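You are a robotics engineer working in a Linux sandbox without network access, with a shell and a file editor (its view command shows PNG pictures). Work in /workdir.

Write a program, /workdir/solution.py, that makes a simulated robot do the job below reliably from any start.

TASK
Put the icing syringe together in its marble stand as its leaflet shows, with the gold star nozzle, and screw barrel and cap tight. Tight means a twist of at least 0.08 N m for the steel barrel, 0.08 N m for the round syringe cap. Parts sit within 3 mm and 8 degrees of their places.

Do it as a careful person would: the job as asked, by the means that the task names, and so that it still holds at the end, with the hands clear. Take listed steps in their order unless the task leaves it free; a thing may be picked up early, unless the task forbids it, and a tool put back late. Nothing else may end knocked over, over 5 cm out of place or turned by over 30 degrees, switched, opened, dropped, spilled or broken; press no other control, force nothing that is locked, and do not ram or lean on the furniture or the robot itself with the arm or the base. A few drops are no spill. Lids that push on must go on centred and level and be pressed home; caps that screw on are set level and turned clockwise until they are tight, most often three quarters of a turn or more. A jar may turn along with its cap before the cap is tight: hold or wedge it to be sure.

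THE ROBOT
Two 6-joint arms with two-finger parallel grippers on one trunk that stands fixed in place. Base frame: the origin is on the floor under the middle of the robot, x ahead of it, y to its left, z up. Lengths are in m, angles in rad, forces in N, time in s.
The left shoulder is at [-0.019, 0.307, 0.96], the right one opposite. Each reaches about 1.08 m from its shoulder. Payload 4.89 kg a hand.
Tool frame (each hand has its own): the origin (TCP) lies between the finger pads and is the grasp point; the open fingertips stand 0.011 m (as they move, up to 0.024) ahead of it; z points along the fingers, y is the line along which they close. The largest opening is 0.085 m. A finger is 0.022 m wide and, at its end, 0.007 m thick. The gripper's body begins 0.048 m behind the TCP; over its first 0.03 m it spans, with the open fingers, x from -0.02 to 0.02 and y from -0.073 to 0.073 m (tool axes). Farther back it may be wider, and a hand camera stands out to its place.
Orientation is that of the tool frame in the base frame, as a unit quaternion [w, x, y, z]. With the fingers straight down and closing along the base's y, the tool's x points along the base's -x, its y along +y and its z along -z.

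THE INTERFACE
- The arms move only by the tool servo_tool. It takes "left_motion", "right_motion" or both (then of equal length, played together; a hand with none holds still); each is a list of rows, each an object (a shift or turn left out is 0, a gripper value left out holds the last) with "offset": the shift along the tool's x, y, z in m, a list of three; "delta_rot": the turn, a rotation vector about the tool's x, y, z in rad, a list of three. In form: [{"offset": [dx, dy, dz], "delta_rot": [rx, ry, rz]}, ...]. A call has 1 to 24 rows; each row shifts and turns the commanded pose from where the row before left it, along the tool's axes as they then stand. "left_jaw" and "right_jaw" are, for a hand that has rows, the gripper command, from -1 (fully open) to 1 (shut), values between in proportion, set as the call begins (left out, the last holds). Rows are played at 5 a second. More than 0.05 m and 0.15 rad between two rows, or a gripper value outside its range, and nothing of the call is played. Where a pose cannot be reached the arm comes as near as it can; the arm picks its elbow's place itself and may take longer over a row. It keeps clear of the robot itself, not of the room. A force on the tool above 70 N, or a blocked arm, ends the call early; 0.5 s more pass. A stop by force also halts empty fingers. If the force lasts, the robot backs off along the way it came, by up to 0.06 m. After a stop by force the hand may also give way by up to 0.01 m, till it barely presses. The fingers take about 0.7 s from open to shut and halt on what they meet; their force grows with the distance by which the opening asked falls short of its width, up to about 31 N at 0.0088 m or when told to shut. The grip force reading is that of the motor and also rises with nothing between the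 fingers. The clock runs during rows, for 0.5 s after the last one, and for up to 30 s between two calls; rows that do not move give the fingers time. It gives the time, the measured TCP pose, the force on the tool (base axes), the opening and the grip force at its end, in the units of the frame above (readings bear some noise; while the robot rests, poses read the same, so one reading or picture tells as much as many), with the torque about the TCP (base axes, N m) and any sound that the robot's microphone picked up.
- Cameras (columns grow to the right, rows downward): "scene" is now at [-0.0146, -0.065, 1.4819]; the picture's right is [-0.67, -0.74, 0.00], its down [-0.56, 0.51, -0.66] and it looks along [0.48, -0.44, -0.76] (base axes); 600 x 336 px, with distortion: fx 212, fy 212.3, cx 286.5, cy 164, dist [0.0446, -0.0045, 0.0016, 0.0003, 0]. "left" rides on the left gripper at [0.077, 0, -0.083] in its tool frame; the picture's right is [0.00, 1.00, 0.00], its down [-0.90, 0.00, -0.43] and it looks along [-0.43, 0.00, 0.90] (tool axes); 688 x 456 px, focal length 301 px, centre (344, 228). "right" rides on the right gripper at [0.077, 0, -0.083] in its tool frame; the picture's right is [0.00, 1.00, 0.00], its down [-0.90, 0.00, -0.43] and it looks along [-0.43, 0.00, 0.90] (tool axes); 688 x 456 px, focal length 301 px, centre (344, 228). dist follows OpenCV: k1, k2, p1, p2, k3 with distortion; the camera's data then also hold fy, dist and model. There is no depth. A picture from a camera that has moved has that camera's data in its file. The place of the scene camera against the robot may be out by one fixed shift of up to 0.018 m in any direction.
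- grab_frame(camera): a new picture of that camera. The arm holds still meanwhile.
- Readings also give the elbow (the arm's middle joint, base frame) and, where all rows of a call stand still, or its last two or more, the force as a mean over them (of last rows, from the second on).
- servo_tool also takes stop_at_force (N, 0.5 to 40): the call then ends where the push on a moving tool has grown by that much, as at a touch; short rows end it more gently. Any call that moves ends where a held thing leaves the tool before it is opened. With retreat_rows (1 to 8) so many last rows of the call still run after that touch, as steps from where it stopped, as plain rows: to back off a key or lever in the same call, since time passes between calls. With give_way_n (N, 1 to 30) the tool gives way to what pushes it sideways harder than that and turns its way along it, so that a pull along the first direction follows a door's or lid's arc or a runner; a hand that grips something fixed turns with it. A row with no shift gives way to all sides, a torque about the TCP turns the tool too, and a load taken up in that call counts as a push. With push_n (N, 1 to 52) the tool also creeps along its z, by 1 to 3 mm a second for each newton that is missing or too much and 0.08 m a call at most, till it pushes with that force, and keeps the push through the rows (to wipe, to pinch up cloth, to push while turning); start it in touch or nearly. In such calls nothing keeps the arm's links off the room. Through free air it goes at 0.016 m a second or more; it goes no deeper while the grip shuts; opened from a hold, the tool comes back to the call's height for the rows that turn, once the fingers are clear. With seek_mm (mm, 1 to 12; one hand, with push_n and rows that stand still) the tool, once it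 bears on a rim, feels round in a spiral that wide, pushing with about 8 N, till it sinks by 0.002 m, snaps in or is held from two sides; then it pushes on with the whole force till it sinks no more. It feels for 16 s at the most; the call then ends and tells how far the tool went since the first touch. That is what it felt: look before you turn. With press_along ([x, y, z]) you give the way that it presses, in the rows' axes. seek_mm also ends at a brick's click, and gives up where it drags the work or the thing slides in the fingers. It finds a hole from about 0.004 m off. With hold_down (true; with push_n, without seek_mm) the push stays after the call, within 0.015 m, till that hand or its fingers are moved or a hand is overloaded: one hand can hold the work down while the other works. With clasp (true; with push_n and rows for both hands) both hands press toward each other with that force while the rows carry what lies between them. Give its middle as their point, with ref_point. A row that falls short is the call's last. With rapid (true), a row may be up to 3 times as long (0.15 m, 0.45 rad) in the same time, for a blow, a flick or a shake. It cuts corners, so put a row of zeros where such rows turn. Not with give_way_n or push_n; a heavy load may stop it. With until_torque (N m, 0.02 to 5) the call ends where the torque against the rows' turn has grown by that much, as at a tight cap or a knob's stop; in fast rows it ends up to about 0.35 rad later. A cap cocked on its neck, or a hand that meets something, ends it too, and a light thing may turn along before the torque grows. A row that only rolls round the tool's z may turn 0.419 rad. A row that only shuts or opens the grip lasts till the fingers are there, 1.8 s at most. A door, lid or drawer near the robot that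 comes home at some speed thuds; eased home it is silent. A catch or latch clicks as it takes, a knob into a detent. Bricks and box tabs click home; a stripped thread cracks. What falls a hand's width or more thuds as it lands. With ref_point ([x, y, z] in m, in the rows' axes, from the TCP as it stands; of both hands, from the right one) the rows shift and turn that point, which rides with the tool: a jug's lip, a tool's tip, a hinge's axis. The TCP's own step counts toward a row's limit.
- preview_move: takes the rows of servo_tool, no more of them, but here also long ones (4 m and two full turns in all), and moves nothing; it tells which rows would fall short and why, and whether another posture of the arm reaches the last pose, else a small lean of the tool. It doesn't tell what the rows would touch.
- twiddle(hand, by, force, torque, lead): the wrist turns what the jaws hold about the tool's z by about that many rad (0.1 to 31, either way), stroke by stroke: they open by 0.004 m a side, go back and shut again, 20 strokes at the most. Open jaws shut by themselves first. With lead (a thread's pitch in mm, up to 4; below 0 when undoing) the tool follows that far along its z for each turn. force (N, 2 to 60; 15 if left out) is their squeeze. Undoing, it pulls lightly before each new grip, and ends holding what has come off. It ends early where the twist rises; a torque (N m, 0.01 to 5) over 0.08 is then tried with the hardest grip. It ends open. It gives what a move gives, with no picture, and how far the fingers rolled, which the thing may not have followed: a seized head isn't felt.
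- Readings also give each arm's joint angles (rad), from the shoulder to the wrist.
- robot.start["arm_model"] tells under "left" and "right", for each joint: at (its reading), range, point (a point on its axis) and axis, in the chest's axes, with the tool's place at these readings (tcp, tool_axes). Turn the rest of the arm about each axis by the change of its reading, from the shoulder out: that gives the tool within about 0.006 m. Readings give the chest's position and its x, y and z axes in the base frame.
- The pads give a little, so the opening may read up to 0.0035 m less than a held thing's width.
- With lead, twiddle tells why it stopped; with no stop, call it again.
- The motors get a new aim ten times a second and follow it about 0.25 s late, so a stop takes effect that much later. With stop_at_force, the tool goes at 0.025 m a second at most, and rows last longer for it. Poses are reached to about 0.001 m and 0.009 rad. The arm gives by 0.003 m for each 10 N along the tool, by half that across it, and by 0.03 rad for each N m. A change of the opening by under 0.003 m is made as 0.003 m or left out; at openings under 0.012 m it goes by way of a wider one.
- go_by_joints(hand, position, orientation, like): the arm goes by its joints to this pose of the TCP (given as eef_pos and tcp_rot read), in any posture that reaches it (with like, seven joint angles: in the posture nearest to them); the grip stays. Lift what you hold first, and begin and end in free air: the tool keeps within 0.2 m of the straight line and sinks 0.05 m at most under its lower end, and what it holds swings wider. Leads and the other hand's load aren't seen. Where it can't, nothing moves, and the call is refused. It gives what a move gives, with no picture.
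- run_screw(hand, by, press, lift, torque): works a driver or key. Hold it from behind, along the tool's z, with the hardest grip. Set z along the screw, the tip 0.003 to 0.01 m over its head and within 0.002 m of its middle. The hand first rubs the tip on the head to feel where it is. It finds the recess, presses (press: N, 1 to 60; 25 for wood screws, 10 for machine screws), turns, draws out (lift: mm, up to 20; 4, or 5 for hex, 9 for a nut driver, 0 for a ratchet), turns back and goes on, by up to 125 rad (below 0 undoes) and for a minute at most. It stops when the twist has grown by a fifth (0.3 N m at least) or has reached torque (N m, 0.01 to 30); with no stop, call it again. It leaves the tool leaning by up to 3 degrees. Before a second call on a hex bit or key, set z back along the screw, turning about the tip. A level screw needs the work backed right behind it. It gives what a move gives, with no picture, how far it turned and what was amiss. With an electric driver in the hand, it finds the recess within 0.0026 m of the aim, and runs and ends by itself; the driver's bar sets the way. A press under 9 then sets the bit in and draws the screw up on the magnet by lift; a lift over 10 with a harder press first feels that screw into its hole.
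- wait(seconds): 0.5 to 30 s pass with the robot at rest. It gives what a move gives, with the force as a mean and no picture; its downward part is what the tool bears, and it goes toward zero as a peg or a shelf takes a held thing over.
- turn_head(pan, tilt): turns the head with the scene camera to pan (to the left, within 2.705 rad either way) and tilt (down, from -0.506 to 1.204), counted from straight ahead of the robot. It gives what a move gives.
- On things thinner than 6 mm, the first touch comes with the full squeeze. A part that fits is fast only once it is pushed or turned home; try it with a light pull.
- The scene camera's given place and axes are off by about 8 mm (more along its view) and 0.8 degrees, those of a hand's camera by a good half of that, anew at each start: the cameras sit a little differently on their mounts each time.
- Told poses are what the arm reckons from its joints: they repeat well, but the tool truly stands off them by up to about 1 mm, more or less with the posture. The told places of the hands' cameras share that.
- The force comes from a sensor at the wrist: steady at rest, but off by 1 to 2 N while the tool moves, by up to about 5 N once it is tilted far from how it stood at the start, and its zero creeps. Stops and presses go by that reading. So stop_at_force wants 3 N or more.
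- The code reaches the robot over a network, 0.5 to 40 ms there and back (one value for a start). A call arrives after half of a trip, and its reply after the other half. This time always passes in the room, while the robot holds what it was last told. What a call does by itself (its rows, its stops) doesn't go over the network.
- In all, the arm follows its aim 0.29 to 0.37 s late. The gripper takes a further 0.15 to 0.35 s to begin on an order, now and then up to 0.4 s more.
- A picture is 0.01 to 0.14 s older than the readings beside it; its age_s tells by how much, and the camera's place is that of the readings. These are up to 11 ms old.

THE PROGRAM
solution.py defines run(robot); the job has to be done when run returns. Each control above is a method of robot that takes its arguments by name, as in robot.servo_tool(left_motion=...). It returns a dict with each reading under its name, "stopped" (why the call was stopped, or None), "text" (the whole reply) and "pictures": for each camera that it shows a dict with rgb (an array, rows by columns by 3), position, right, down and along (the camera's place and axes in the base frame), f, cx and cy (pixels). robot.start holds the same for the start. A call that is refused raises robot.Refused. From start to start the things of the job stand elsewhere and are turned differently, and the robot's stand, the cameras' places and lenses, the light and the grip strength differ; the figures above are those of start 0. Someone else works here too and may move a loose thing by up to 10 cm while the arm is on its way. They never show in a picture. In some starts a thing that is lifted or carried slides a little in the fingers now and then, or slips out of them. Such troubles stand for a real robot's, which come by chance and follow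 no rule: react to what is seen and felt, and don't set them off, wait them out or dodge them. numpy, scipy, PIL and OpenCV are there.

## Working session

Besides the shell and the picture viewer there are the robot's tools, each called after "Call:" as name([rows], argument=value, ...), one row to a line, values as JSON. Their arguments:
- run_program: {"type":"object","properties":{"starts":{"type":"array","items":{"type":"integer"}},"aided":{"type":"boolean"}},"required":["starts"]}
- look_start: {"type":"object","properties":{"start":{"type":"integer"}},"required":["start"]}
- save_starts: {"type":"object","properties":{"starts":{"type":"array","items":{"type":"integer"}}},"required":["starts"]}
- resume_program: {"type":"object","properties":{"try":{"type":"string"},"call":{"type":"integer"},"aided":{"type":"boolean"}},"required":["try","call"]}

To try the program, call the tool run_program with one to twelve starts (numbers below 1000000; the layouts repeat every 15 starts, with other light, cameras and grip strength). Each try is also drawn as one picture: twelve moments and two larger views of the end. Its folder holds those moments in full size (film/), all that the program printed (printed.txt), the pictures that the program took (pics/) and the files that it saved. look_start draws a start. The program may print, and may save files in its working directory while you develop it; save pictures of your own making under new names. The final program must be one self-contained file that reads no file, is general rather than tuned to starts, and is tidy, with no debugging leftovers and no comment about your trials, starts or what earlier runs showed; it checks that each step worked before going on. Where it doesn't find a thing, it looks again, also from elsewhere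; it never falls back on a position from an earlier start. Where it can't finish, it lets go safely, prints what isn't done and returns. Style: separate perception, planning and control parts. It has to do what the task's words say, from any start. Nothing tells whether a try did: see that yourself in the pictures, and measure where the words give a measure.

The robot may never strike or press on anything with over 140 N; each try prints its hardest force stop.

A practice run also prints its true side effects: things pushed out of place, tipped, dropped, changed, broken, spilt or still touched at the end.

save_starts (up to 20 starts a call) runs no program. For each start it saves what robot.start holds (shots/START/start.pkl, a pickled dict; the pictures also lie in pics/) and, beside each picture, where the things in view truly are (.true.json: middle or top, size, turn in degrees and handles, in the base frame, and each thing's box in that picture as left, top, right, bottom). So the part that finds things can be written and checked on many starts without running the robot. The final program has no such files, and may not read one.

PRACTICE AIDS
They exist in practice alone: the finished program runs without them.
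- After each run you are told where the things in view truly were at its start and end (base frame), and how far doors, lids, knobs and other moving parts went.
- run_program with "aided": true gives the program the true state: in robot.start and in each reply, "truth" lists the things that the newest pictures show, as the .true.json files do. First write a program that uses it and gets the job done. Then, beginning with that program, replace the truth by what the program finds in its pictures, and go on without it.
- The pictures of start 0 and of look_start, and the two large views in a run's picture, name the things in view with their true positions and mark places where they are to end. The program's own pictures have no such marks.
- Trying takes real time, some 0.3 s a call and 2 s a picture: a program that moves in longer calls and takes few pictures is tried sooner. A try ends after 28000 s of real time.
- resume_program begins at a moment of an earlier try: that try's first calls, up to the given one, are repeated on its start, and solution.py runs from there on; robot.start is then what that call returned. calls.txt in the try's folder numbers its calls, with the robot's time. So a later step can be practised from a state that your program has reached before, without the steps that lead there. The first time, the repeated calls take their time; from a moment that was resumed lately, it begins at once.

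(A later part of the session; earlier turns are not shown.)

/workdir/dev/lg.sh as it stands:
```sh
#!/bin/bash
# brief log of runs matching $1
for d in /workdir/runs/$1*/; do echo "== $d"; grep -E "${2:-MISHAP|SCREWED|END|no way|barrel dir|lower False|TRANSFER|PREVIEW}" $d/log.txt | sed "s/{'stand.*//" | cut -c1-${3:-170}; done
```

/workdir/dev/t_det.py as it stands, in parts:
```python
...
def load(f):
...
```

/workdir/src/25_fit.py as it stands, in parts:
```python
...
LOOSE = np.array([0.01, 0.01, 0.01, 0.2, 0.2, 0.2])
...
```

```bash
cd /workdir; dev/lg.sh 015
```

```text
== /workdir/runs/015_start30/
  59.4 TRANSFER collar right True [50.4, -0.0, -0.0] [-5.4, 0.0, -0.0]
  93.0 TRANSFER star nozzle right True [-0.0, 0.0, 0.0] [-5.4, 0.0, 0.0]
 139.5 barrel dir 1.00
 143.2 TRANSFER barrel right True [0.5, 0.0, 15.0] [-50.4, 0.0, -75.0]
 259.9 SCREWED True
 275.1 TRANSFER plunger right True [2.1, 0.0, 0.0] [-5.3, 0.0, 0.0]
 312.5 TRANSFER cap right True [-3.0, 0.0, 0.0] [-5.4, 0.0, 0.0]
 362.5 MISHAP in inspect cap the barrel is no longer where it was 
 472.5 SCREWED True
 483.6 END cpu 22.37 57 pictures
== /workdir/runs/015_start31/
  56.7 TRANSFER collar right True [-27.8, -0.0, 0.0] [-9.5, 0.0, 0.0]
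  77.8 MISHAP in lower collar a move was stopped: stopped in row 3 (right hand): it sank and bears again, or is held from two sides; the commanded pose is now the measure
 140.4 TRANSFER collar right True [-28.4, -0.0, 0.0] [-9.2, 0.0, 0.0]
 170.2 TRANSFER star nozzle right True [46.5, 0.0, -0.0] [5.8, -0.0, 0.0]
 207.7 barrel dir 1.00
 213.2 TRANSFER barrel right True [179.2, 7.0, -14.7] [20.7, -0.0, 75.0]
 335.4 SCREWED True
 352.7 TRANSFER plunger right True [0.6, -0.0, 15.0] [5.8, -0.0, 15.0]
 398.7 TRANSFER cap right True [-2.5, 0.0, 0.0] [5.7, -0.0, 0.0]
 419.5 MISHAP in lower cap a move was stopped: stopped in row 3 (right hand): it sank and bears again, or is held from two sides; the commanded pose is now the measured o
 428.7 lower False foot-target [0.0, -0.2, 12.4] F [0.6, 0.2, -1.0]
 475.8 TRANSFER cap right True [-6.6, 0.0, -0.0] [5.8, 0.0, 0.0]
 609.5 SCREWED True
 627.6 END cpu 37.77 76 pictures
== /workdir/runs/015_start32/
  53.2 TRANSFER collar right True [68.3, -0.0, -0.0] [12.0, -0.0, 0.0]
  92.2 TRANSFER star nozzle right True [16.7, 0.0, 15.0] [-3.1, -0.0, 15.0]
 128.9 MISHAP in inspect star nozzle the star nozzle does not sit in its place 
 156.8 MISHAP in begin_transfer star nozzle there is no way to take the star nozzle 
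 162.6 PREVIEW right hand would fall short: row 9, 10, 11, 12, 13, 14, 15, 16, 17, 18, 19, 20, 21 (row 9: joint 3 at its end (1 is at the shoulder); short by 0.003 m and 
 162.6 PREVIEW right hand would fall short: row 10, 11, 12, 13, 14, 15 (row 10: joint 3 at its end (1 is at the shoulder); short by 0.001 m and 0.07 rad; another posture 
 162.6 PREVIEW right hand would fall short: row 8, 9, 10, 11, 12, 13, 14, 15, 16, 17, 18, 19, 20, 21, 22, 23, 24 (row 8: joint 3 at its end (1 is at the shoulder); short 
 186.7 MISHAP in begin_transfer star nozzle there is no way to take the star nozzle 
 192.1 PREVIEW right hand would fall short: row 9, 10, 11, 12, 13, 14, 15, 16, 17, 18, 19 (row 9: joint 3 at its end (1 is at the shoulder); short by 0.002 m and 0.07 rad
 192.1 PREVIEW right hand would fall short: row 11, 12, 13, 14 (row 11: joint 3 at its end (1 is at the shoulder); short by 0.001 m and 0.192 rad; another posture of the 
 192.1 PREVIEW right hand would fall short: row 8, 9, 10, 11, 12, 13, 14, 15, 16, 17, 18, 19, 20, 21, 22, 23, 24 (row 8: joint 3 at its end (1 is at the shoulder); short 
 216.0 MISHAP in begin_transfer star nozzle there is no way to take the star nozzle 
 221.8 PREVIEW right hand would fall short: row 9, 10, 11, 12, 13, 14, 15, 16, 17, 18, 19 (row 9: joint 3 at its end (1 is at the shoulder); short by 0.001 m and 0.07 rad
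 221.8 PREVIEW right hand would fall short: row 11, 12, 13, 14 (row 11: joint 3 at its end (1 is at the shoulder); short by 0.001 m and 0.175 rad; another posture of the 
 221.8 PREVIEW right hand would fall short: row 9, 10, 11, 12, 13, 14, 15, 16, 17, 18, 19, 20, 21, 22, 23, 24 (row 9: joint 3 at its end (1 is at the shoulder); short by 
 245.7 MISHAP in begin_transfer star nozzle there is no way to take the star nozzle 
 251.5 PREVIEW right hand would fall short: row 9, 10, 11, 12, 13, 14, 15, 16, 17, 18, 19 (row 9: joint 3 at its end (1 is at the shoulder); short by 0.001 m and 0.07 rad
 251.5 PREVIEW right hand would fall short: row 11, 12, 13, 14 (row 11: joint 3 at its end (1 is at the shoulder); short by 0.001 m and 0.192 rad; another posture of the 
 251.5 PREVIEW right hand would fall short: row 9, 10, 11, 12, 13, 14, 15, 16, 17, 18, 19, 20, 21, 22, 23, 24 (row 9: joint 3 at its end (1 is at the shoulder); short by 
 275.6 MISHAP in begin_transfer star nozzle there is no way to take the star nozzle 
 281.5 PREVIEW right hand would fall short: row 9, 10, 11, 12, 13, 14, 15, 16, 17, 18, 19 (row 9: joint 3 at its end (1 is at the shoulder); short by 0.002 m and 0.07 rad
 281.5 PREVIEW right hand would fall short: row 11, 12, 13, 14 (row 11: joint 3 at its end (1 is at the shoulder); short by 0.001 m and 0.192 rad; another posture of the 
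 281.5 PREVIEW right hand would fall short: row 9, 10, 11, 12, 13, 14, 15, 16, 17, 18, 19, 20, 21, 22, 23, 24 (row 9: joint 3 at its end (1 is at the shoulder); short by 
 305.4 MISHAP in begin_transfer star nozzle there is no way to take the star nozzle 
 310.9 PREVIEW right hand would fall short: row 9, 10, 11, 12, 13, 14, 15, 16, 17, 18, 19 (row 9: joint 3 at its end (1 is at the shoulder); short by 0.001 m and 0.07 rad
 310.9 PREVIEW right hand would fall short: row 11, 12, 13, 14 (row 11: joint 3 at its end (1 is at the shoulder); short by 0.001 m and 0.175 rad; another posture of the 
 310.9 PREVIEW right hand would fall short: row 9, 10, 11, 12, 13, 14, 15, 16, 17, 18, 19, 20, 21, 22, 23, 24 (row 9: joint 3 at its end (1 is at the shoulder); short by 
 334.8 MISHAP in begin_transfer star nozzle there is no way to take the star nozzle 
 349.8 PREVIEW right hand would fall short: row 9, 10, 11, 12, 13, 14, 15, 16, 17, 18, 19 (row 9: joint 3 at its end (1 is at the shoulder); short by 0.001 m and 0.07 rad
 349.8 PREVIEW right hand would fall short: row 11, 12, 13, 14 (row 11: joint 3 at its end (1 is at the shoulder); short by 0.001 m and 0.175 rad; another posture of the 
 349.8 PREVIEW right hand would fall short: row 9, 10, 11, 12, 13, 14, 15, 16, 17, 18, 19, 20, 21, 22, 23, 24 (row 9: joint 3 at its end (1 is at the shoulder); short by 
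 373.7 MISHAP in begin_transfer star nozzle there is no way to take the star nozzle 
 379.4 PREVIEW right hand would fall short: row 9, 10, 11, 12, 13, 14, 15, 16, 17, 18, 19 (row 9: joint 3 at its end (1 is at the shoulder); short by 0.001 m and 0.052 ra
 379.4 PREVIEW right hand would fall short: row 11, 12, 13, 14 (row 11: joint 3 at its end (1 is at the shoulder); short by 0.002 m and 0.122 rad; another posture of the 
 379.4 PREVIEW right hand would fall short: row 9, 10, 11, 12, 13, 14, 15, 16, 17, 18, 19, 20, 21, 22, 23, 24 (row 9: joint 3 at its end (1 is at the shoulder); short by 
 403.3 MISHAP in begin_transfer star nozzle there is no way to take the star nozzle 
 408.9 PREVIEW right hand would fall short: row 9, 10, 11, 12, 13, 14, 15, 16, 17, 18, 19 (row 9: joint 3 at its end (1 is at the shoulder); short by 0.002 m and 0.07 rad
 408.9 PREVIEW right hand would fall short: row 11, 12, 13, 14 (row 11: joint 3 at its end (1 is at the shoulder); short by 0.001 m and 0.192 rad; another posture of the 
 408.9 PREVIEW right hand would fall short: row 9, 10, 11, 12, 13, 14, 15, 16, 17, 18, 19, 20, 21, 22, 23, 24 (row 9: joint 3 at its end (1 is at the shoulder); short by 
 432.6 MISHAP in begin_transfer star nozzle there is no way to take the star nozzle 
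 432.6 END cpu 67.63 94 pictures
== /workdir/runs/015_start33/
  59.7 TRANSFER collar right True [-10.8, 0.0, -0.0] [25.6, 0.0, 0.0]
  75.4 MISHAP in lower collar a move was stopped: stopped in row 3 (right hand): it sank and bears again, or is held from two sides; the commanded pose is now the measure
 131.9 TRANSFER collar right True [-11.0, 0.0, -0.0] [25.6, -0.0, 0.0]
 168.5 TRANSFER star nozzle right True [83.4, -0.3, 18.4] [-4.3, 0.0, 0.0]
 212.2 barrel dir 1.00
 216.2 TRANSFER barrel right True [120.2, -15.0, -0.0] [-109.4, 0.0, -90.0]
 343.3 SCREWED True
 358.6 TRANSFER plunger right True [-4.1, 0.0, 0.0] [-4.4, 0.0, 0.0]
 409.1 TRANSFER cap right True [0.9, -0.0, 0.0] [10.6, 0.0, 0.0]
 541.0 SCREWED True
 557.9 END cpu 29.32 62 pictures
== /workdir/runs/015_start34/
  51.7 TRANSFER collar right True [33.9, -0.0, -0.0] [24.0, 0.0, 0.0]
  90.0 TRANSFER star nozzle right True [1.9, -0.0, 15.0] [-5.9, 0.0, 15.0]
 123.3 MISHAP in inspect star nozzle the collar is no longer where it was 
 131.1 PREVIEW right hand would fall short: row 12, 13, 14, 15, 16, 17, 18 (row 12: joint 3 at its end (1 is at the shoulder); short by 0.003 m and 0.175 rad; another pos
 159.3 PREVIEW right hand would fall short: row 6, 7, 8, 9, 10, 11, 12, 13, 14, 15, 16, 17, 18, 19, 20, 21, 22, 23, 24 (row 6: joint 3 at its end (1 is at the shoulder); 
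 159.3 PREVIEW right hand would fall short: row 7, 8, 9, 10, 11, 12, 13, 14, 15, 16, 17, 18, 19, 20, 21, 22, 23, 24 (row 7: joint 3 at its end (1 is at the shoulder); sho
 159.3 PREVIEW right hand would fall short: row 7, 8, 9, 10, 11, 12, 13, 14, 15, 16, 17, 18, 19, 20, 21, 22, 23, 24 (row 7: joint 3 at its end (1 is at the shoulder); sho
 159.3 PREVIEW right hand would fall short: row 9, 10, 11, 12, 13, 14, 15, 16, 17, 18, 19 (row 9: joint 3 at its end (1 is at the shoulder); short by 0.01 m and 0.122 rad
 183.7 MISHAP in begin_transfer star nozzle there is no way to take the star nozzle 
 192.3 PREVIEW right hand would fall short: row 3, 4, 5, 6, 7, 8, 9, 10, 11, 12, 13, 14, 15, 16, 17, 18, 19, 20, 21, 22, 23, 24 (row 3: joint 3 at its end (1 is at the sh
 192.3 PREVIEW right hand would fall short: row 4, 5, 6, 7, 8, 9, 10, 11, 12, 13, 14, 15, 16, 17, 18, 19, 20, 21, 22, 23, 24 (row 4: joint 3 at its end (1 is at the shoul
 192.3 PREVIEW right hand would fall short: row 3, 4, 5, 6, 7, 8, 9, 10, 11, 12, 13, 14, 15, 16, 17, 18, 19, 20, 21, 22, 23, 24 (row 3: joint 3 at its end (1 is at the sh
 192.3 PREVIEW right hand would fall short: row 3, 4, 5, 6, 7, 8, 9, 10, 11, 12, 13, 14, 15, 16, 17, 18, 19, 20, 21, 22, 23, 24 (row 3: joint 3 at its end (1 is at the sh
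 192.3 PREVIEW right hand would fall short: row 4, 5, 6, 7, 8, 9, 10, 11, 12, 13, 14, 15, 16, 17, 18, 19, 20 (row 4: joint 3 at its end (1 is at the shoulder); short by 0
 192.3 PREVIEW right hand would fall short: row 5, 6, 7, 8, 9, 10, 11, 12, 13, 14, 15 (row 5: joint 3 at its end (1 is at the shoulder); short by 0.013 m and 0.244 rad; a
 213.4 PREVIEW right hand would fall short: row 5, 6, 7, 8, 9, 10, 11, 12, 13, 14, 15, 16, 17, 18, 19, 20, 21, 22, 23, 24 (row 5: joint 3 at its end (1 is at the shoulder
 213.4 PREVIEW right hand would fall short: row 6, 7, 8, 9, 10, 11, 12, 13, 14, 15, 16, 17, 18, 19, 20, 21, 22, 23, 24 (row 6: joint 3 at its end (1 is at the shoulder); 
 213.4 PREVIEW right hand would fall short: row 7, 8, 9, 10, 11, 12, 13, 14, 15, 16, 17, 18, 19, 20, 21, 22, 23, 24 (row 7: joint 3 at its end (1 is at the shoulder); sho
 213.4 PREVIEW right hand would fall short: row 7, 8, 9, 10, 11, 12, 13, 14, 15, 16, 17, 18, 19, 20 (row 7: joint 3 at its end (1 is at the shoulder); short by 0.004 m an
 213.4 PREVIEW right hand would fall short: row 11, 12 (row 11: joint 3 at its end (1 is at the shoulder); short by 0.005 m and 0.07 rad; another posture of the arm reach
 237.7 MISHAP in begin_transfer star nozzle there is no way to take the star nozzle 
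 246.5 PREVIEW right hand would fall short: row 2, 3, 4, 5, 6, 7, 8, 9, 10, 11, 12, 13, 14, 15, 16, 17, 18, 19, 20, 21, 22, 23, 24 (row 2: joint 3 at its end (1 is at the
 246.5 PREVIEW right hand would fall short: row 3, 4, 5, 6, 7, 8, 9, 10, 11, 12, 13, 14, 15, 16, 17, 18, 19, 20, 21, 22, 23, 24 (row 3: joint 3 at its end (1 is at the sh
 246.5 PREVIEW right hand would fall short: row 2, 3, 4, 5, 6, 7, 8, 9, 10, 11, 12, 13, 14, 15, 16, 17, 18, 19, 20, 21, 22, 23, 24 (row 2: joint 3 at its end (1 is at the
 246.5 PREVIEW right hand would fall short: row 2, 3, 4, 5, 6, 7, 8, 9, 10, 11, 12, 13, 14, 15, 16, 17, 18, 19, 20, 21, 22, 23, 24 (row 2: joint 3 at its end (1 is at the
 246.5 PREVIEW right hand would fall short: row 2, 3, 4, 5, 6, 7, 8, 9, 10, 11, 12, 13, 14, 15, 16, 17, 18, 19, 20, 21, 22, 23 (row 2: joint 3 at its end (1 is at the sho
 246.5 PREVIEW right hand would fall short: row 3, 4, 5, 6, 7, 8, 9, 10, 11, 12, 13, 14, 15, 16, 17 (row 3: joint 3 at its end (1 is at the shoulder); short by 0.007 m an
 246.5 PREVIEW right hand would fall short: row 5, 6 (row 5: joint 3 at its end (1 is at the shoulder); short by 0.006 m and 0.105 rad; another posture of the arm reaches
 267.2 PREVIEW right hand would fall short: row 5, 6, 7, 8, 9, 10, 11, 12, 13, 14, 15, 16, 17, 18, 19, 20, 21, 22, 23, 24 (row 5: joint 3 at its end (1 is at the shoulder
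 267.2 PREVIEW right hand would fall short: row 5, 6, 7, 8, 9, 10, 11, 12, 13, 14, 15, 16, 17, 18, 19, 20, 21, 22, 23, 24 (row 5: joint 3 at its end (1 is at the shoulder
 267.2 PREVIEW right hand would fall short: row 6, 7, 8, 9, 10, 11, 12, 13, 14, 15, 16, 17, 18, 19, 20, 21, 22, 23, 24 (row 6: joint 3 at its end (1 is at the shoulder); 
 267.2 PREVIEW right hand would fall short: row 7, 8, 9, 10, 11, 12, 13, 14, 15, 16, 17, 18, 19, 20 (row 7: joint 3 at its end (1 is at the shoulder); short by 0.009 m an
 267.2 PREVIEW right hand would fall short: row 10, 11, 12, 13 (row 10: joint 3 at its end (1 is at the shoulder); short by 0.016 m and 0.192 rad; another posture of the 
 291.5 MISHAP in begin_transfer star nozzle there is no way to take the star nozzle 
 299.5 PREVIEW right hand would fall short: row 2, 3, 4, 5, 6, 7, 8, 9, 10, 11, 12, 13, 14, 15, 16, 17, 18, 19, 20, 21, 22, 23, 24 (row 2: joint 3 at its end (1 is at the
 299.5 PREVIEW right hand would fall short: row 3, 4, 5, 6, 7, 8, 9, 10, 11, 12, 13, 14, 15, 16, 17, 18, 19, 20, 21, 22, 23, 24 (row 3: joint 3 at its end (1 is at the sh
 299.5 PREVIEW right hand would fall short: row 2, 3, 4, 5, 6, 7, 8, 9, 10, 11, 12, 13, 14, 15, 16, 17, 18, 19, 20, 21, 22, 23, 24 (row 2: joint 3 at its end (1 is at the
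 299.5 PREVIEW right hand would fall short: row 2, 3, 4, 5, 6, 7, 8, 9, 10, 11, 12, 13, 14, 15, 16, 17, 18, 19, 20, 21, 22, 23, 24 (row 2: joint 3 at its end (1 is at the
 299.5 PREVIEW right hand would fall short: row 2, 3, 4, 5, 6, 7, 8, 9, 10, 11, 12, 13, 14, 15, 16, 17, 18, 19, 20, 21, 22, 23 (row 2: joint 3 at its end (1 is at the sho
 299.5 PREVIEW right hand would fall short: row 3, 4, 5, 6, 7, 8, 9, 10, 11, 12, 13, 14, 15, 16, 17 (row 3: joint 3 at its end (1 is at the shoulder); short by 0.007 m an
 299.5 PREVIEW right hand would fall short: row 5, 6 (row 5: joint 3 at its end (1 is at the shoulder); short by 0.006 m and 0.105 rad; another posture of the arm reaches
 320.2 PREVIEW right hand would fall short: row 5, 6, 7, 8, 9, 10, 11, 12, 13, 14, 15, 16, 17, 18, 19, 20, 21, 22, 23, 24 (row 5: joint 3 at its end (1 is at the shoulder
 320.2 PREVIEW right hand would fall short: row 5, 6, 7, 8, 9, 10, 11, 12, 13, 14, 15, 16, 17, 18, 19, 20, 21, 22, 23, 24 (row 5: joint 3 at its end (1 is at the shoulder
 320.2 PREVIEW right hand would fall short: row 6, 7, 8, 9, 10, 11, 12, 13, 14, 15, 16, 17, 18, 19, 20, 21, 22, 23, 24 (row 6: joint 3 at its end (1 is at the shoulder); 
 320.2 PREVIEW right hand would fall short: row 7, 8, 9, 10, 11, 12, 13, 14, 15, 16, 17, 18, 19, 20, 21 (row 7: joint 3 at its end (1 is at the shoulder); short by 0.009 
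 320.2 PREVIEW right hand would fall short: row 10, 11, 12, 13 (row 10: joint 3 at its end (1 is at the shoulder); short by 0.021 m and 0.244 rad; another posture of the 
 344.5 PREVIEW right hand would fall short: row 4, 5, 6, 7, 8, 9, 10, 11, 12, 13, 14, 15, 16, 17, 18, 19, 20, 21, 22, 23, 24 (row 4: joint 3 at its end (1 is at the shoul
 344.5 PREVIEW right hand would fall short: row 5, 6, 7, 8, 9, 10, 11, 12, 13, 14, 15, 16, 17, 18, 19, 20, 21, 22, 23, 24 (row 5: joint 3 at its end (1 is at the shoulder
 344.5 PREVIEW right hand would fall short: row 4, 5, 6, 7, 8, 9, 10, 11, 12, 13, 14, 15, 16, 17, 18, 19, 20, 21, 22, 23, 24 (row 4: joint 3 at its end (1 is at the shoul
 344.5 PREVIEW right hand would fall short: row 4, 5, 6, 7, 8, 9, 10, 11, 12, 13, 14, 15, 16, 17, 18, 19 (row 4: joint 3 at its end (1 is at the shoulder); short by 0.004
 344.5 PREVIEW right hand would fall short: row 5, 6, 7, 8, 9, 10, 11, 12, 13, 14, 15, 16 (row 5: joint 3 at its end (1 is at the shoulder); short by 0.012 m and 0.192 ra
 344.5 PREVIEW right hand would fall short: row 4, 5, 6, 7, 8, 9, 10, 11, 12, 13, 14, 15, 16, 17, 18, 19, 20, 21, 22, 23, 24 (row 4: joint 3 at its end (1 is at the shoul
 366.5 PREVIEW right hand would fall short: row 7, 8, 9, 10, 11, 12, 13, 14, 15, 16, 17, 18, 19, 20, 21, 22, 23, 24 (row 7: joint 3 at its end (1 is at the shoulder); sho
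 366.5 PREVIEW right hand would fall short: row 7, 8, 9, 10, 11, 12, 13, 14, 15, 16, 17, 18, 19, 20, 21, 22, 23, 24 (row 7: joint 3 at its end (1 is at the shoulder); sho
 366.5 PREVIEW right hand would fall short: row 8, 9, 10, 11, 12, 13, 14, 15, 16, 17, 18, 19, 20, 21, 22, 23, 24 (row 8: joint 3 at its end (1 is at the shoulder); short 
 366.5 PREVIEW right hand would fall short: row 10, 11, 12, 13, 14, 15, 16, 17, 18 (row 10: joint 3 at its end (1 is at the shoulder); short by 0.01 m and 0.122 rad; anot
 391.3 END cpu 40.94 90 pictures
== /workdir/runs/015_start36/
  51.3 TRANSFER collar right True [41.3, -0.0, -0.0] [27.5, -0.0, 0.0]
  89.2 TRANSFER star nozzle right True [66.5, 0.0, -0.0] [-2.5, 0.0, 0.0]
 136.9 barrel dir 1.00
 145.6 TRANSFER barrel right True [-6.3, 0.0, -30.0] [-2.4, -0.0, 60.0]
 259.1 SCREWED True
 276.8 TRANSFER plunger right True [-3.4, -0.0, 15.0] [-2.4, -0.0, 15.0]
 312.3 TRANSFER cap right True [6.9, 0.0, -0.0] [-2.4, -0.0, 0.0]
 490.7 SCREWED True
 500.1 END cpu 18.02 49 pictures
```

```bash
cd /workdir
sed -i 's/|TRANSFER|PREVIEW}/}/' dev/lg.sh
s(){ awk -v a=$2 -v b=$3 '$1>=a && $1<=b' runs/$1/log.txt | grep -v PREVIEW | sed "s/{'stand.*//" | cut -c1-150; echo; }
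s 015_start34 60 124; s 015_start32 112 157; s 015_start31 30 78 | cut -c1-130; s 015_start33 66 76;  s 015_start31 405 420
```

```text
  62.4 inhand collar 0.78 d [-0.1, -0.2, -0.1] rot [-0.0, -0.0, 0.0] true [0.6, 1.2, -1.7]
  62.4 track stand transfer 0.98 [-0.1, -1.4, -0.0] at [809.9, -9.4]
  66.2   servo 8 {'stop_at_force': 4.0} stop tcp [810.8, -9.3, 810.7] F [0.0, -0.1, 0.3] tw 0.020 q6 -0.08 g 52.0 
  67.2 lower True foot-target [0.3, 0.1, 2.1] F [-0.2, 0.0, -0.9]
  82.7 track stand inspect  0.92 [-0.5, -1.6, -0.0] at [809.5, -9.6]
  82.7 inseat collar 2 0.86 off [0.2, 0.0, -0.7] tilt 0.83 err [-0.3, -1.6, -0.7] 0
  90.0 TRANSFER star nozzle right True [1.9, -0.0, 15.0] [-5.9, 0.0, 15.0]
  90.0 track star nozzle pick sta 0.67 [-0.1, -1.3, 0.5] at [773.9, 152.7]
  95.6   servo 18 {'stop_at_force': 5.0}  tcp [769.9, 153.2, 789.2] F [-0.7, -1.0, -1.1] tw 0.024 q6 0.69 g 45.1 
  95.6 track star nozzle pick sta 0.80 [-0.2, -0.7, 0.5] at [773.8, 153.3]
  97.3 grip star nozzle g 29.6 F [-0.7, -0.8, -1.1] tw 0.041
  97.3 inhand star nozzle 0.87 d [-1.6, 0.4, 2.3] rot [0.0, 0.0, -0.0] true [-0.2, 1.3, -0.5]
 102.3 inhand star nozzle 0.88 d [0.0, -0.2, 0.2] rot [-0.0, 0.0, 0.0] true [2.1, 0.4, -2.1]
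 102.3 track collar transfer 0.89 [-0.4, -1.5, -0.0] at [809.6, -9.5]
 106.9   servo 17 {'stop_at_force': 4.0} stop tcp [806.3, -9.2, 823.2] F [-0.2, -0.6, 0.1] tw 0.034 q6 0.47 g 29.6 
 107.9 lower True foot-target [0.6, -0.1, 23.2] F [-0.3, -0.1, -0.9]
 123.3 track stand inspect  0.77 [-0.3, -1.7, -0.0] at [809.7, -9.7]
 123.3 MISHAP in inspect star nozzle the collar is no longer where it was 

 128.9 track stand inspect  0.90 [-0.1, 0.3, -0.0] at [675.9, 25.3]
 128.9 track collar inspect  0.69 [1.0, 0.3, -0.0] at [676.0, 25.3]
 128.9 inseat star nozzle 2 0.64 off [-1.3, -0.4, 1.6] tilt 7.18 err [-1.3, -0.2, 2.1] 0
 128.9 MISHAP in inspect star nozzle the star nozzle does not sit in its place 
 133.7   servo 13 {'stop_at_force': 5.0}  tcp [682.8, 24.1, 921.5] F [0.7, 0.3, -1.3] tw -0.024 q6 1.50 g 84.8 
 156.8 inseat star nozzle 8 0.65 off [0.3, -2.2, -3.4] tilt 12.81 err [0.4, -2.4, -2.9] 0
 156.8 identify 8 | and 0.74 t0 [0.0, -0.2, 0.0] | lar 0.00 t0 [1.0, -0.2, 0.0] | zle 0.65 t12 [0.4, -2.4, -2.9] | rel 0.61 t89 [0.2, 0.4, -0.1] | ger
 156.8 survey cam [-1.8, 0.7, -2.3, 1.2, -4.1, -2.0] stand [0.0, -0.2, 0.0] cpu 14.54
 156.8 MISHAP in begin_transfer star nozzle there is no way to take the star nozzle 

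  51.3 survey cam [1.3, -1.9, -3.5, -2.6, -6.6, -4.0] stand [0.9, -0.4, 0.0] cpu 7.32
  56.7 TRANSFER collar right True [-27.8, -0.0, 0.0] [-9.5, 0.0, 0.0]
  56.7 track collar pick col 0.89 [1.8, -1.0, 0.0] at [709.8, -324.0]
  61.0   servo 18 {'stop_at_force': 5.0}  tcp [709.7, -324.4, 773.7] F [0.2, -0.3, -0.4] tw 0.000 q6 0.42 g 67.2 
  61.0 track collar pick col 0.68 [1.7, -1.0, 0.0] at [709.7, -324.0]
  63.1 grip collar g 52.0 F [0.2, -0.2, -0.2] tw 0.000
  63.1 inhand collar 0.78 d [-1.0, 0.5, 1.5] rot [-0.0, -0.0, 0.0] true [2.0, 0.5, -0.0]
  68.7 inhand collar 0.75 d [0.4, -0.3, -0.3] rot [-0.0, -0.0, 0.0] true [2.7, -0.1, -1.2]
  68.7 track stand transfer 0.91 [0.8, -0.1, 0.0] at [865.8, -89.1]
  72.0   servo 8 {'stop_at_force': 4.0} stop tcp [866.4, -88.7, 819.8] F [-0.1, -0.5, -0.9] tw -0.000 q6 0.41 g 52.0 
  77.8 MISHAP in lower collar a move was stopped: stopped in row 3 (right hand): it sank and bears again, or is held from two side

  66.2 grip collar g 51.9 F [0.2, 0.0, 0.6] tw 0.000
  66.2 inhand collar 0.86 d [-0.8, 0.0, 1.3] rot [-0.0, -0.0, 0.0] true [0.5, -1.1, 0.0]
  69.6 inhand collar 0.77 d [1.1, 0.3, 3.7] rot [-0.0, -0.0, -0.0] true [1.7, -0.8, 3.5]
  69.6 track stand transfer 0.81 [0.8, 1.8, -0.0] at [653.8, -515.2]
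  72.8   servo 8 {'stop_at_force': 4.0} stop tcp [654.9, -514.9, 824.6] F [0.2, -0.4, -0.7] tw -0.020 q6 -0.83 g 51.9 
  75.4 MISHAP in lower collar a move was stopped: stopped in row 3 (right hand): it sank and bears again, or is held from two sides; the commanded pos

 405.2 grip cap g 53.6 F [0.6, 0.2, -0.1] tw -0.010
 405.2 inhand cap 0.86 d [-0.2, 0.4, 0.3] rot [0.0, 0.0, 0.0] true [1.0, 0.8, 0.5]
 410.1 inhand cap 0.76 d [0.3, -0.2, -0.3] rot [-0.0, -0.0, 0.0] true [1.6, -0.1, 0.0]
 410.1 track barrel transfer 0.57 [4.8, -1.2, -0.2] at [868.8, -90.2]
 415.3   servo 19 {'stop_at_force': 4.0} stop tcp [870.1, -90.7, 913.7] F [0.7, 0.4, 0.5] tw 0.001 q6 0.13 g 53.6 
 419.5 MISHAP in lower cap a move was stopped: stopped in row 3 (right hand): it sank and bears again, or is held from two sides; the commanded pose i
```

```bash
cd /workdir && cat > dev/idx.py <<'E'
import sys,pickle,glob
d=pickle.load(open(sorted(glob.glob('/workdir/runs/%s*/views.pkl'%sys.argv[1]))[-1],'rb')); last=None
for i,v in enumerate(d['views']):
    if v['tag']!=last: print('|',i,v['tag'],round(v['time']),end=' '); last=v['tag']
print()
E
python3 dev/idx.py 015_start34 | cut -c1-400; python3 dev/idx.py 015_start31; python3 - <<'E'
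import pickle
d=pickle.load(open('/workdir/runs/015_start34/views.pkl','rb'))
for v in d['views'][17:25]: print(round(v['time']),[(t['name'][-6:],t['centre'],t['tilt']) for t in v['truth'] if t['name'][-6:] in('collar','nozzle')])
E
grep -n "" runs/015_start34/calls.txt | awk -F'[ :]+' '{print}' | sed -n 62,76p | cut -c1-220
```

```text
| 0 find_work  7 | 1 survey  12 | 11 pick collar 52 | 14 transfer collar 62 | 15 inspect collar 74 | 17 pick star nozzle 90 | 20 transfer star nozzle 102 | 21 inspect star nozzle 115 | 23 survey  141 
| 0 find_work  6 | 1 survey  12 | 11 pick collar 57 | 14 transfer collar 69 | 15 back_off  83 | 16 survey  101 | 24 pick collar 140 | 27 transfer collar 152 | 28 inspect collar 163 | 30 pick star nozzle 170 | 33 transfer star nozzle 181 | 34 inspect star nozzle 192 | 36 read_barrel  200 | 38 pick barrel 213 | 41 transfer barrel 232 | 42 inspect barrel 244 | 44 screw barrel 263 | 45 inspect barrel 340 | 47 pick plunger 353 | 50 transfer plunger 364 | 51 inspect plunger 387 | 53 pick cap 399 | 56 transfer cap 410 | 57 back_off  426 | 59 survey  448 | 67 pick cap 476 | 70 transfer cap 487 | 71 inspect cap 517 | 73 screw cap 526 | 74 inspect cap 617 
90 [('collar', [0.81, -0.008, 0.79], 0), ('nozzle', [0.774, 0.154, 0.759], 0)]
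96 [('collar', [0.81, -0.008, 0.79], 0), ('nozzle', [0.774, 0.154, 0.759], 0)]
97 [('collar', [0.81, -0.008, 0.79], 0), ('nozzle', [0.774, 0.154, 0.76], 0)]
102 [('collar', [0.81, -0.008, 0.79], 0), ('nozzle', [0.809, -0.009, 0.835], 0)]
115 [('collar', [0.787, -0.007, 0.804], 0), ('nozzle', [0.79, -0.005, 0.794], 29)]
123 [('collar', [0.787, -0.007, 0.804], 0), ('nozzle', [0.79, -0.005, 0.794], 29)]
141 [('collar', [0.787, -0.007, 0.804], 0), ('nozzle', [0.79, -0.005, 0.794], 29)]
144 [('collar', [0.787, -0.007, 0.804], 0), ('nozzle', [0.79, -0.005, 0.794], 29)]
62:62 90.1 s grab_frame
63:63 91.3 s servo_tool
64:64 95.6 s servo_tool
65:65 95.6 s grab_frame
66:66 97.3 s servo_tool
67:67 97.3 s grab_frame
68:68 102.3 s servo_tool
69:69 102.4 s grab_frame
70:70 103.7 s servo_tool
71:71 106.9 s servo_tool
72:72 107.9 s servo_tool
73:73 109.4 s servo_tool
74:74 111.5 s servo_tool
75:75 111.7 s preview_move
76:76 114.6 s servo_tool
```

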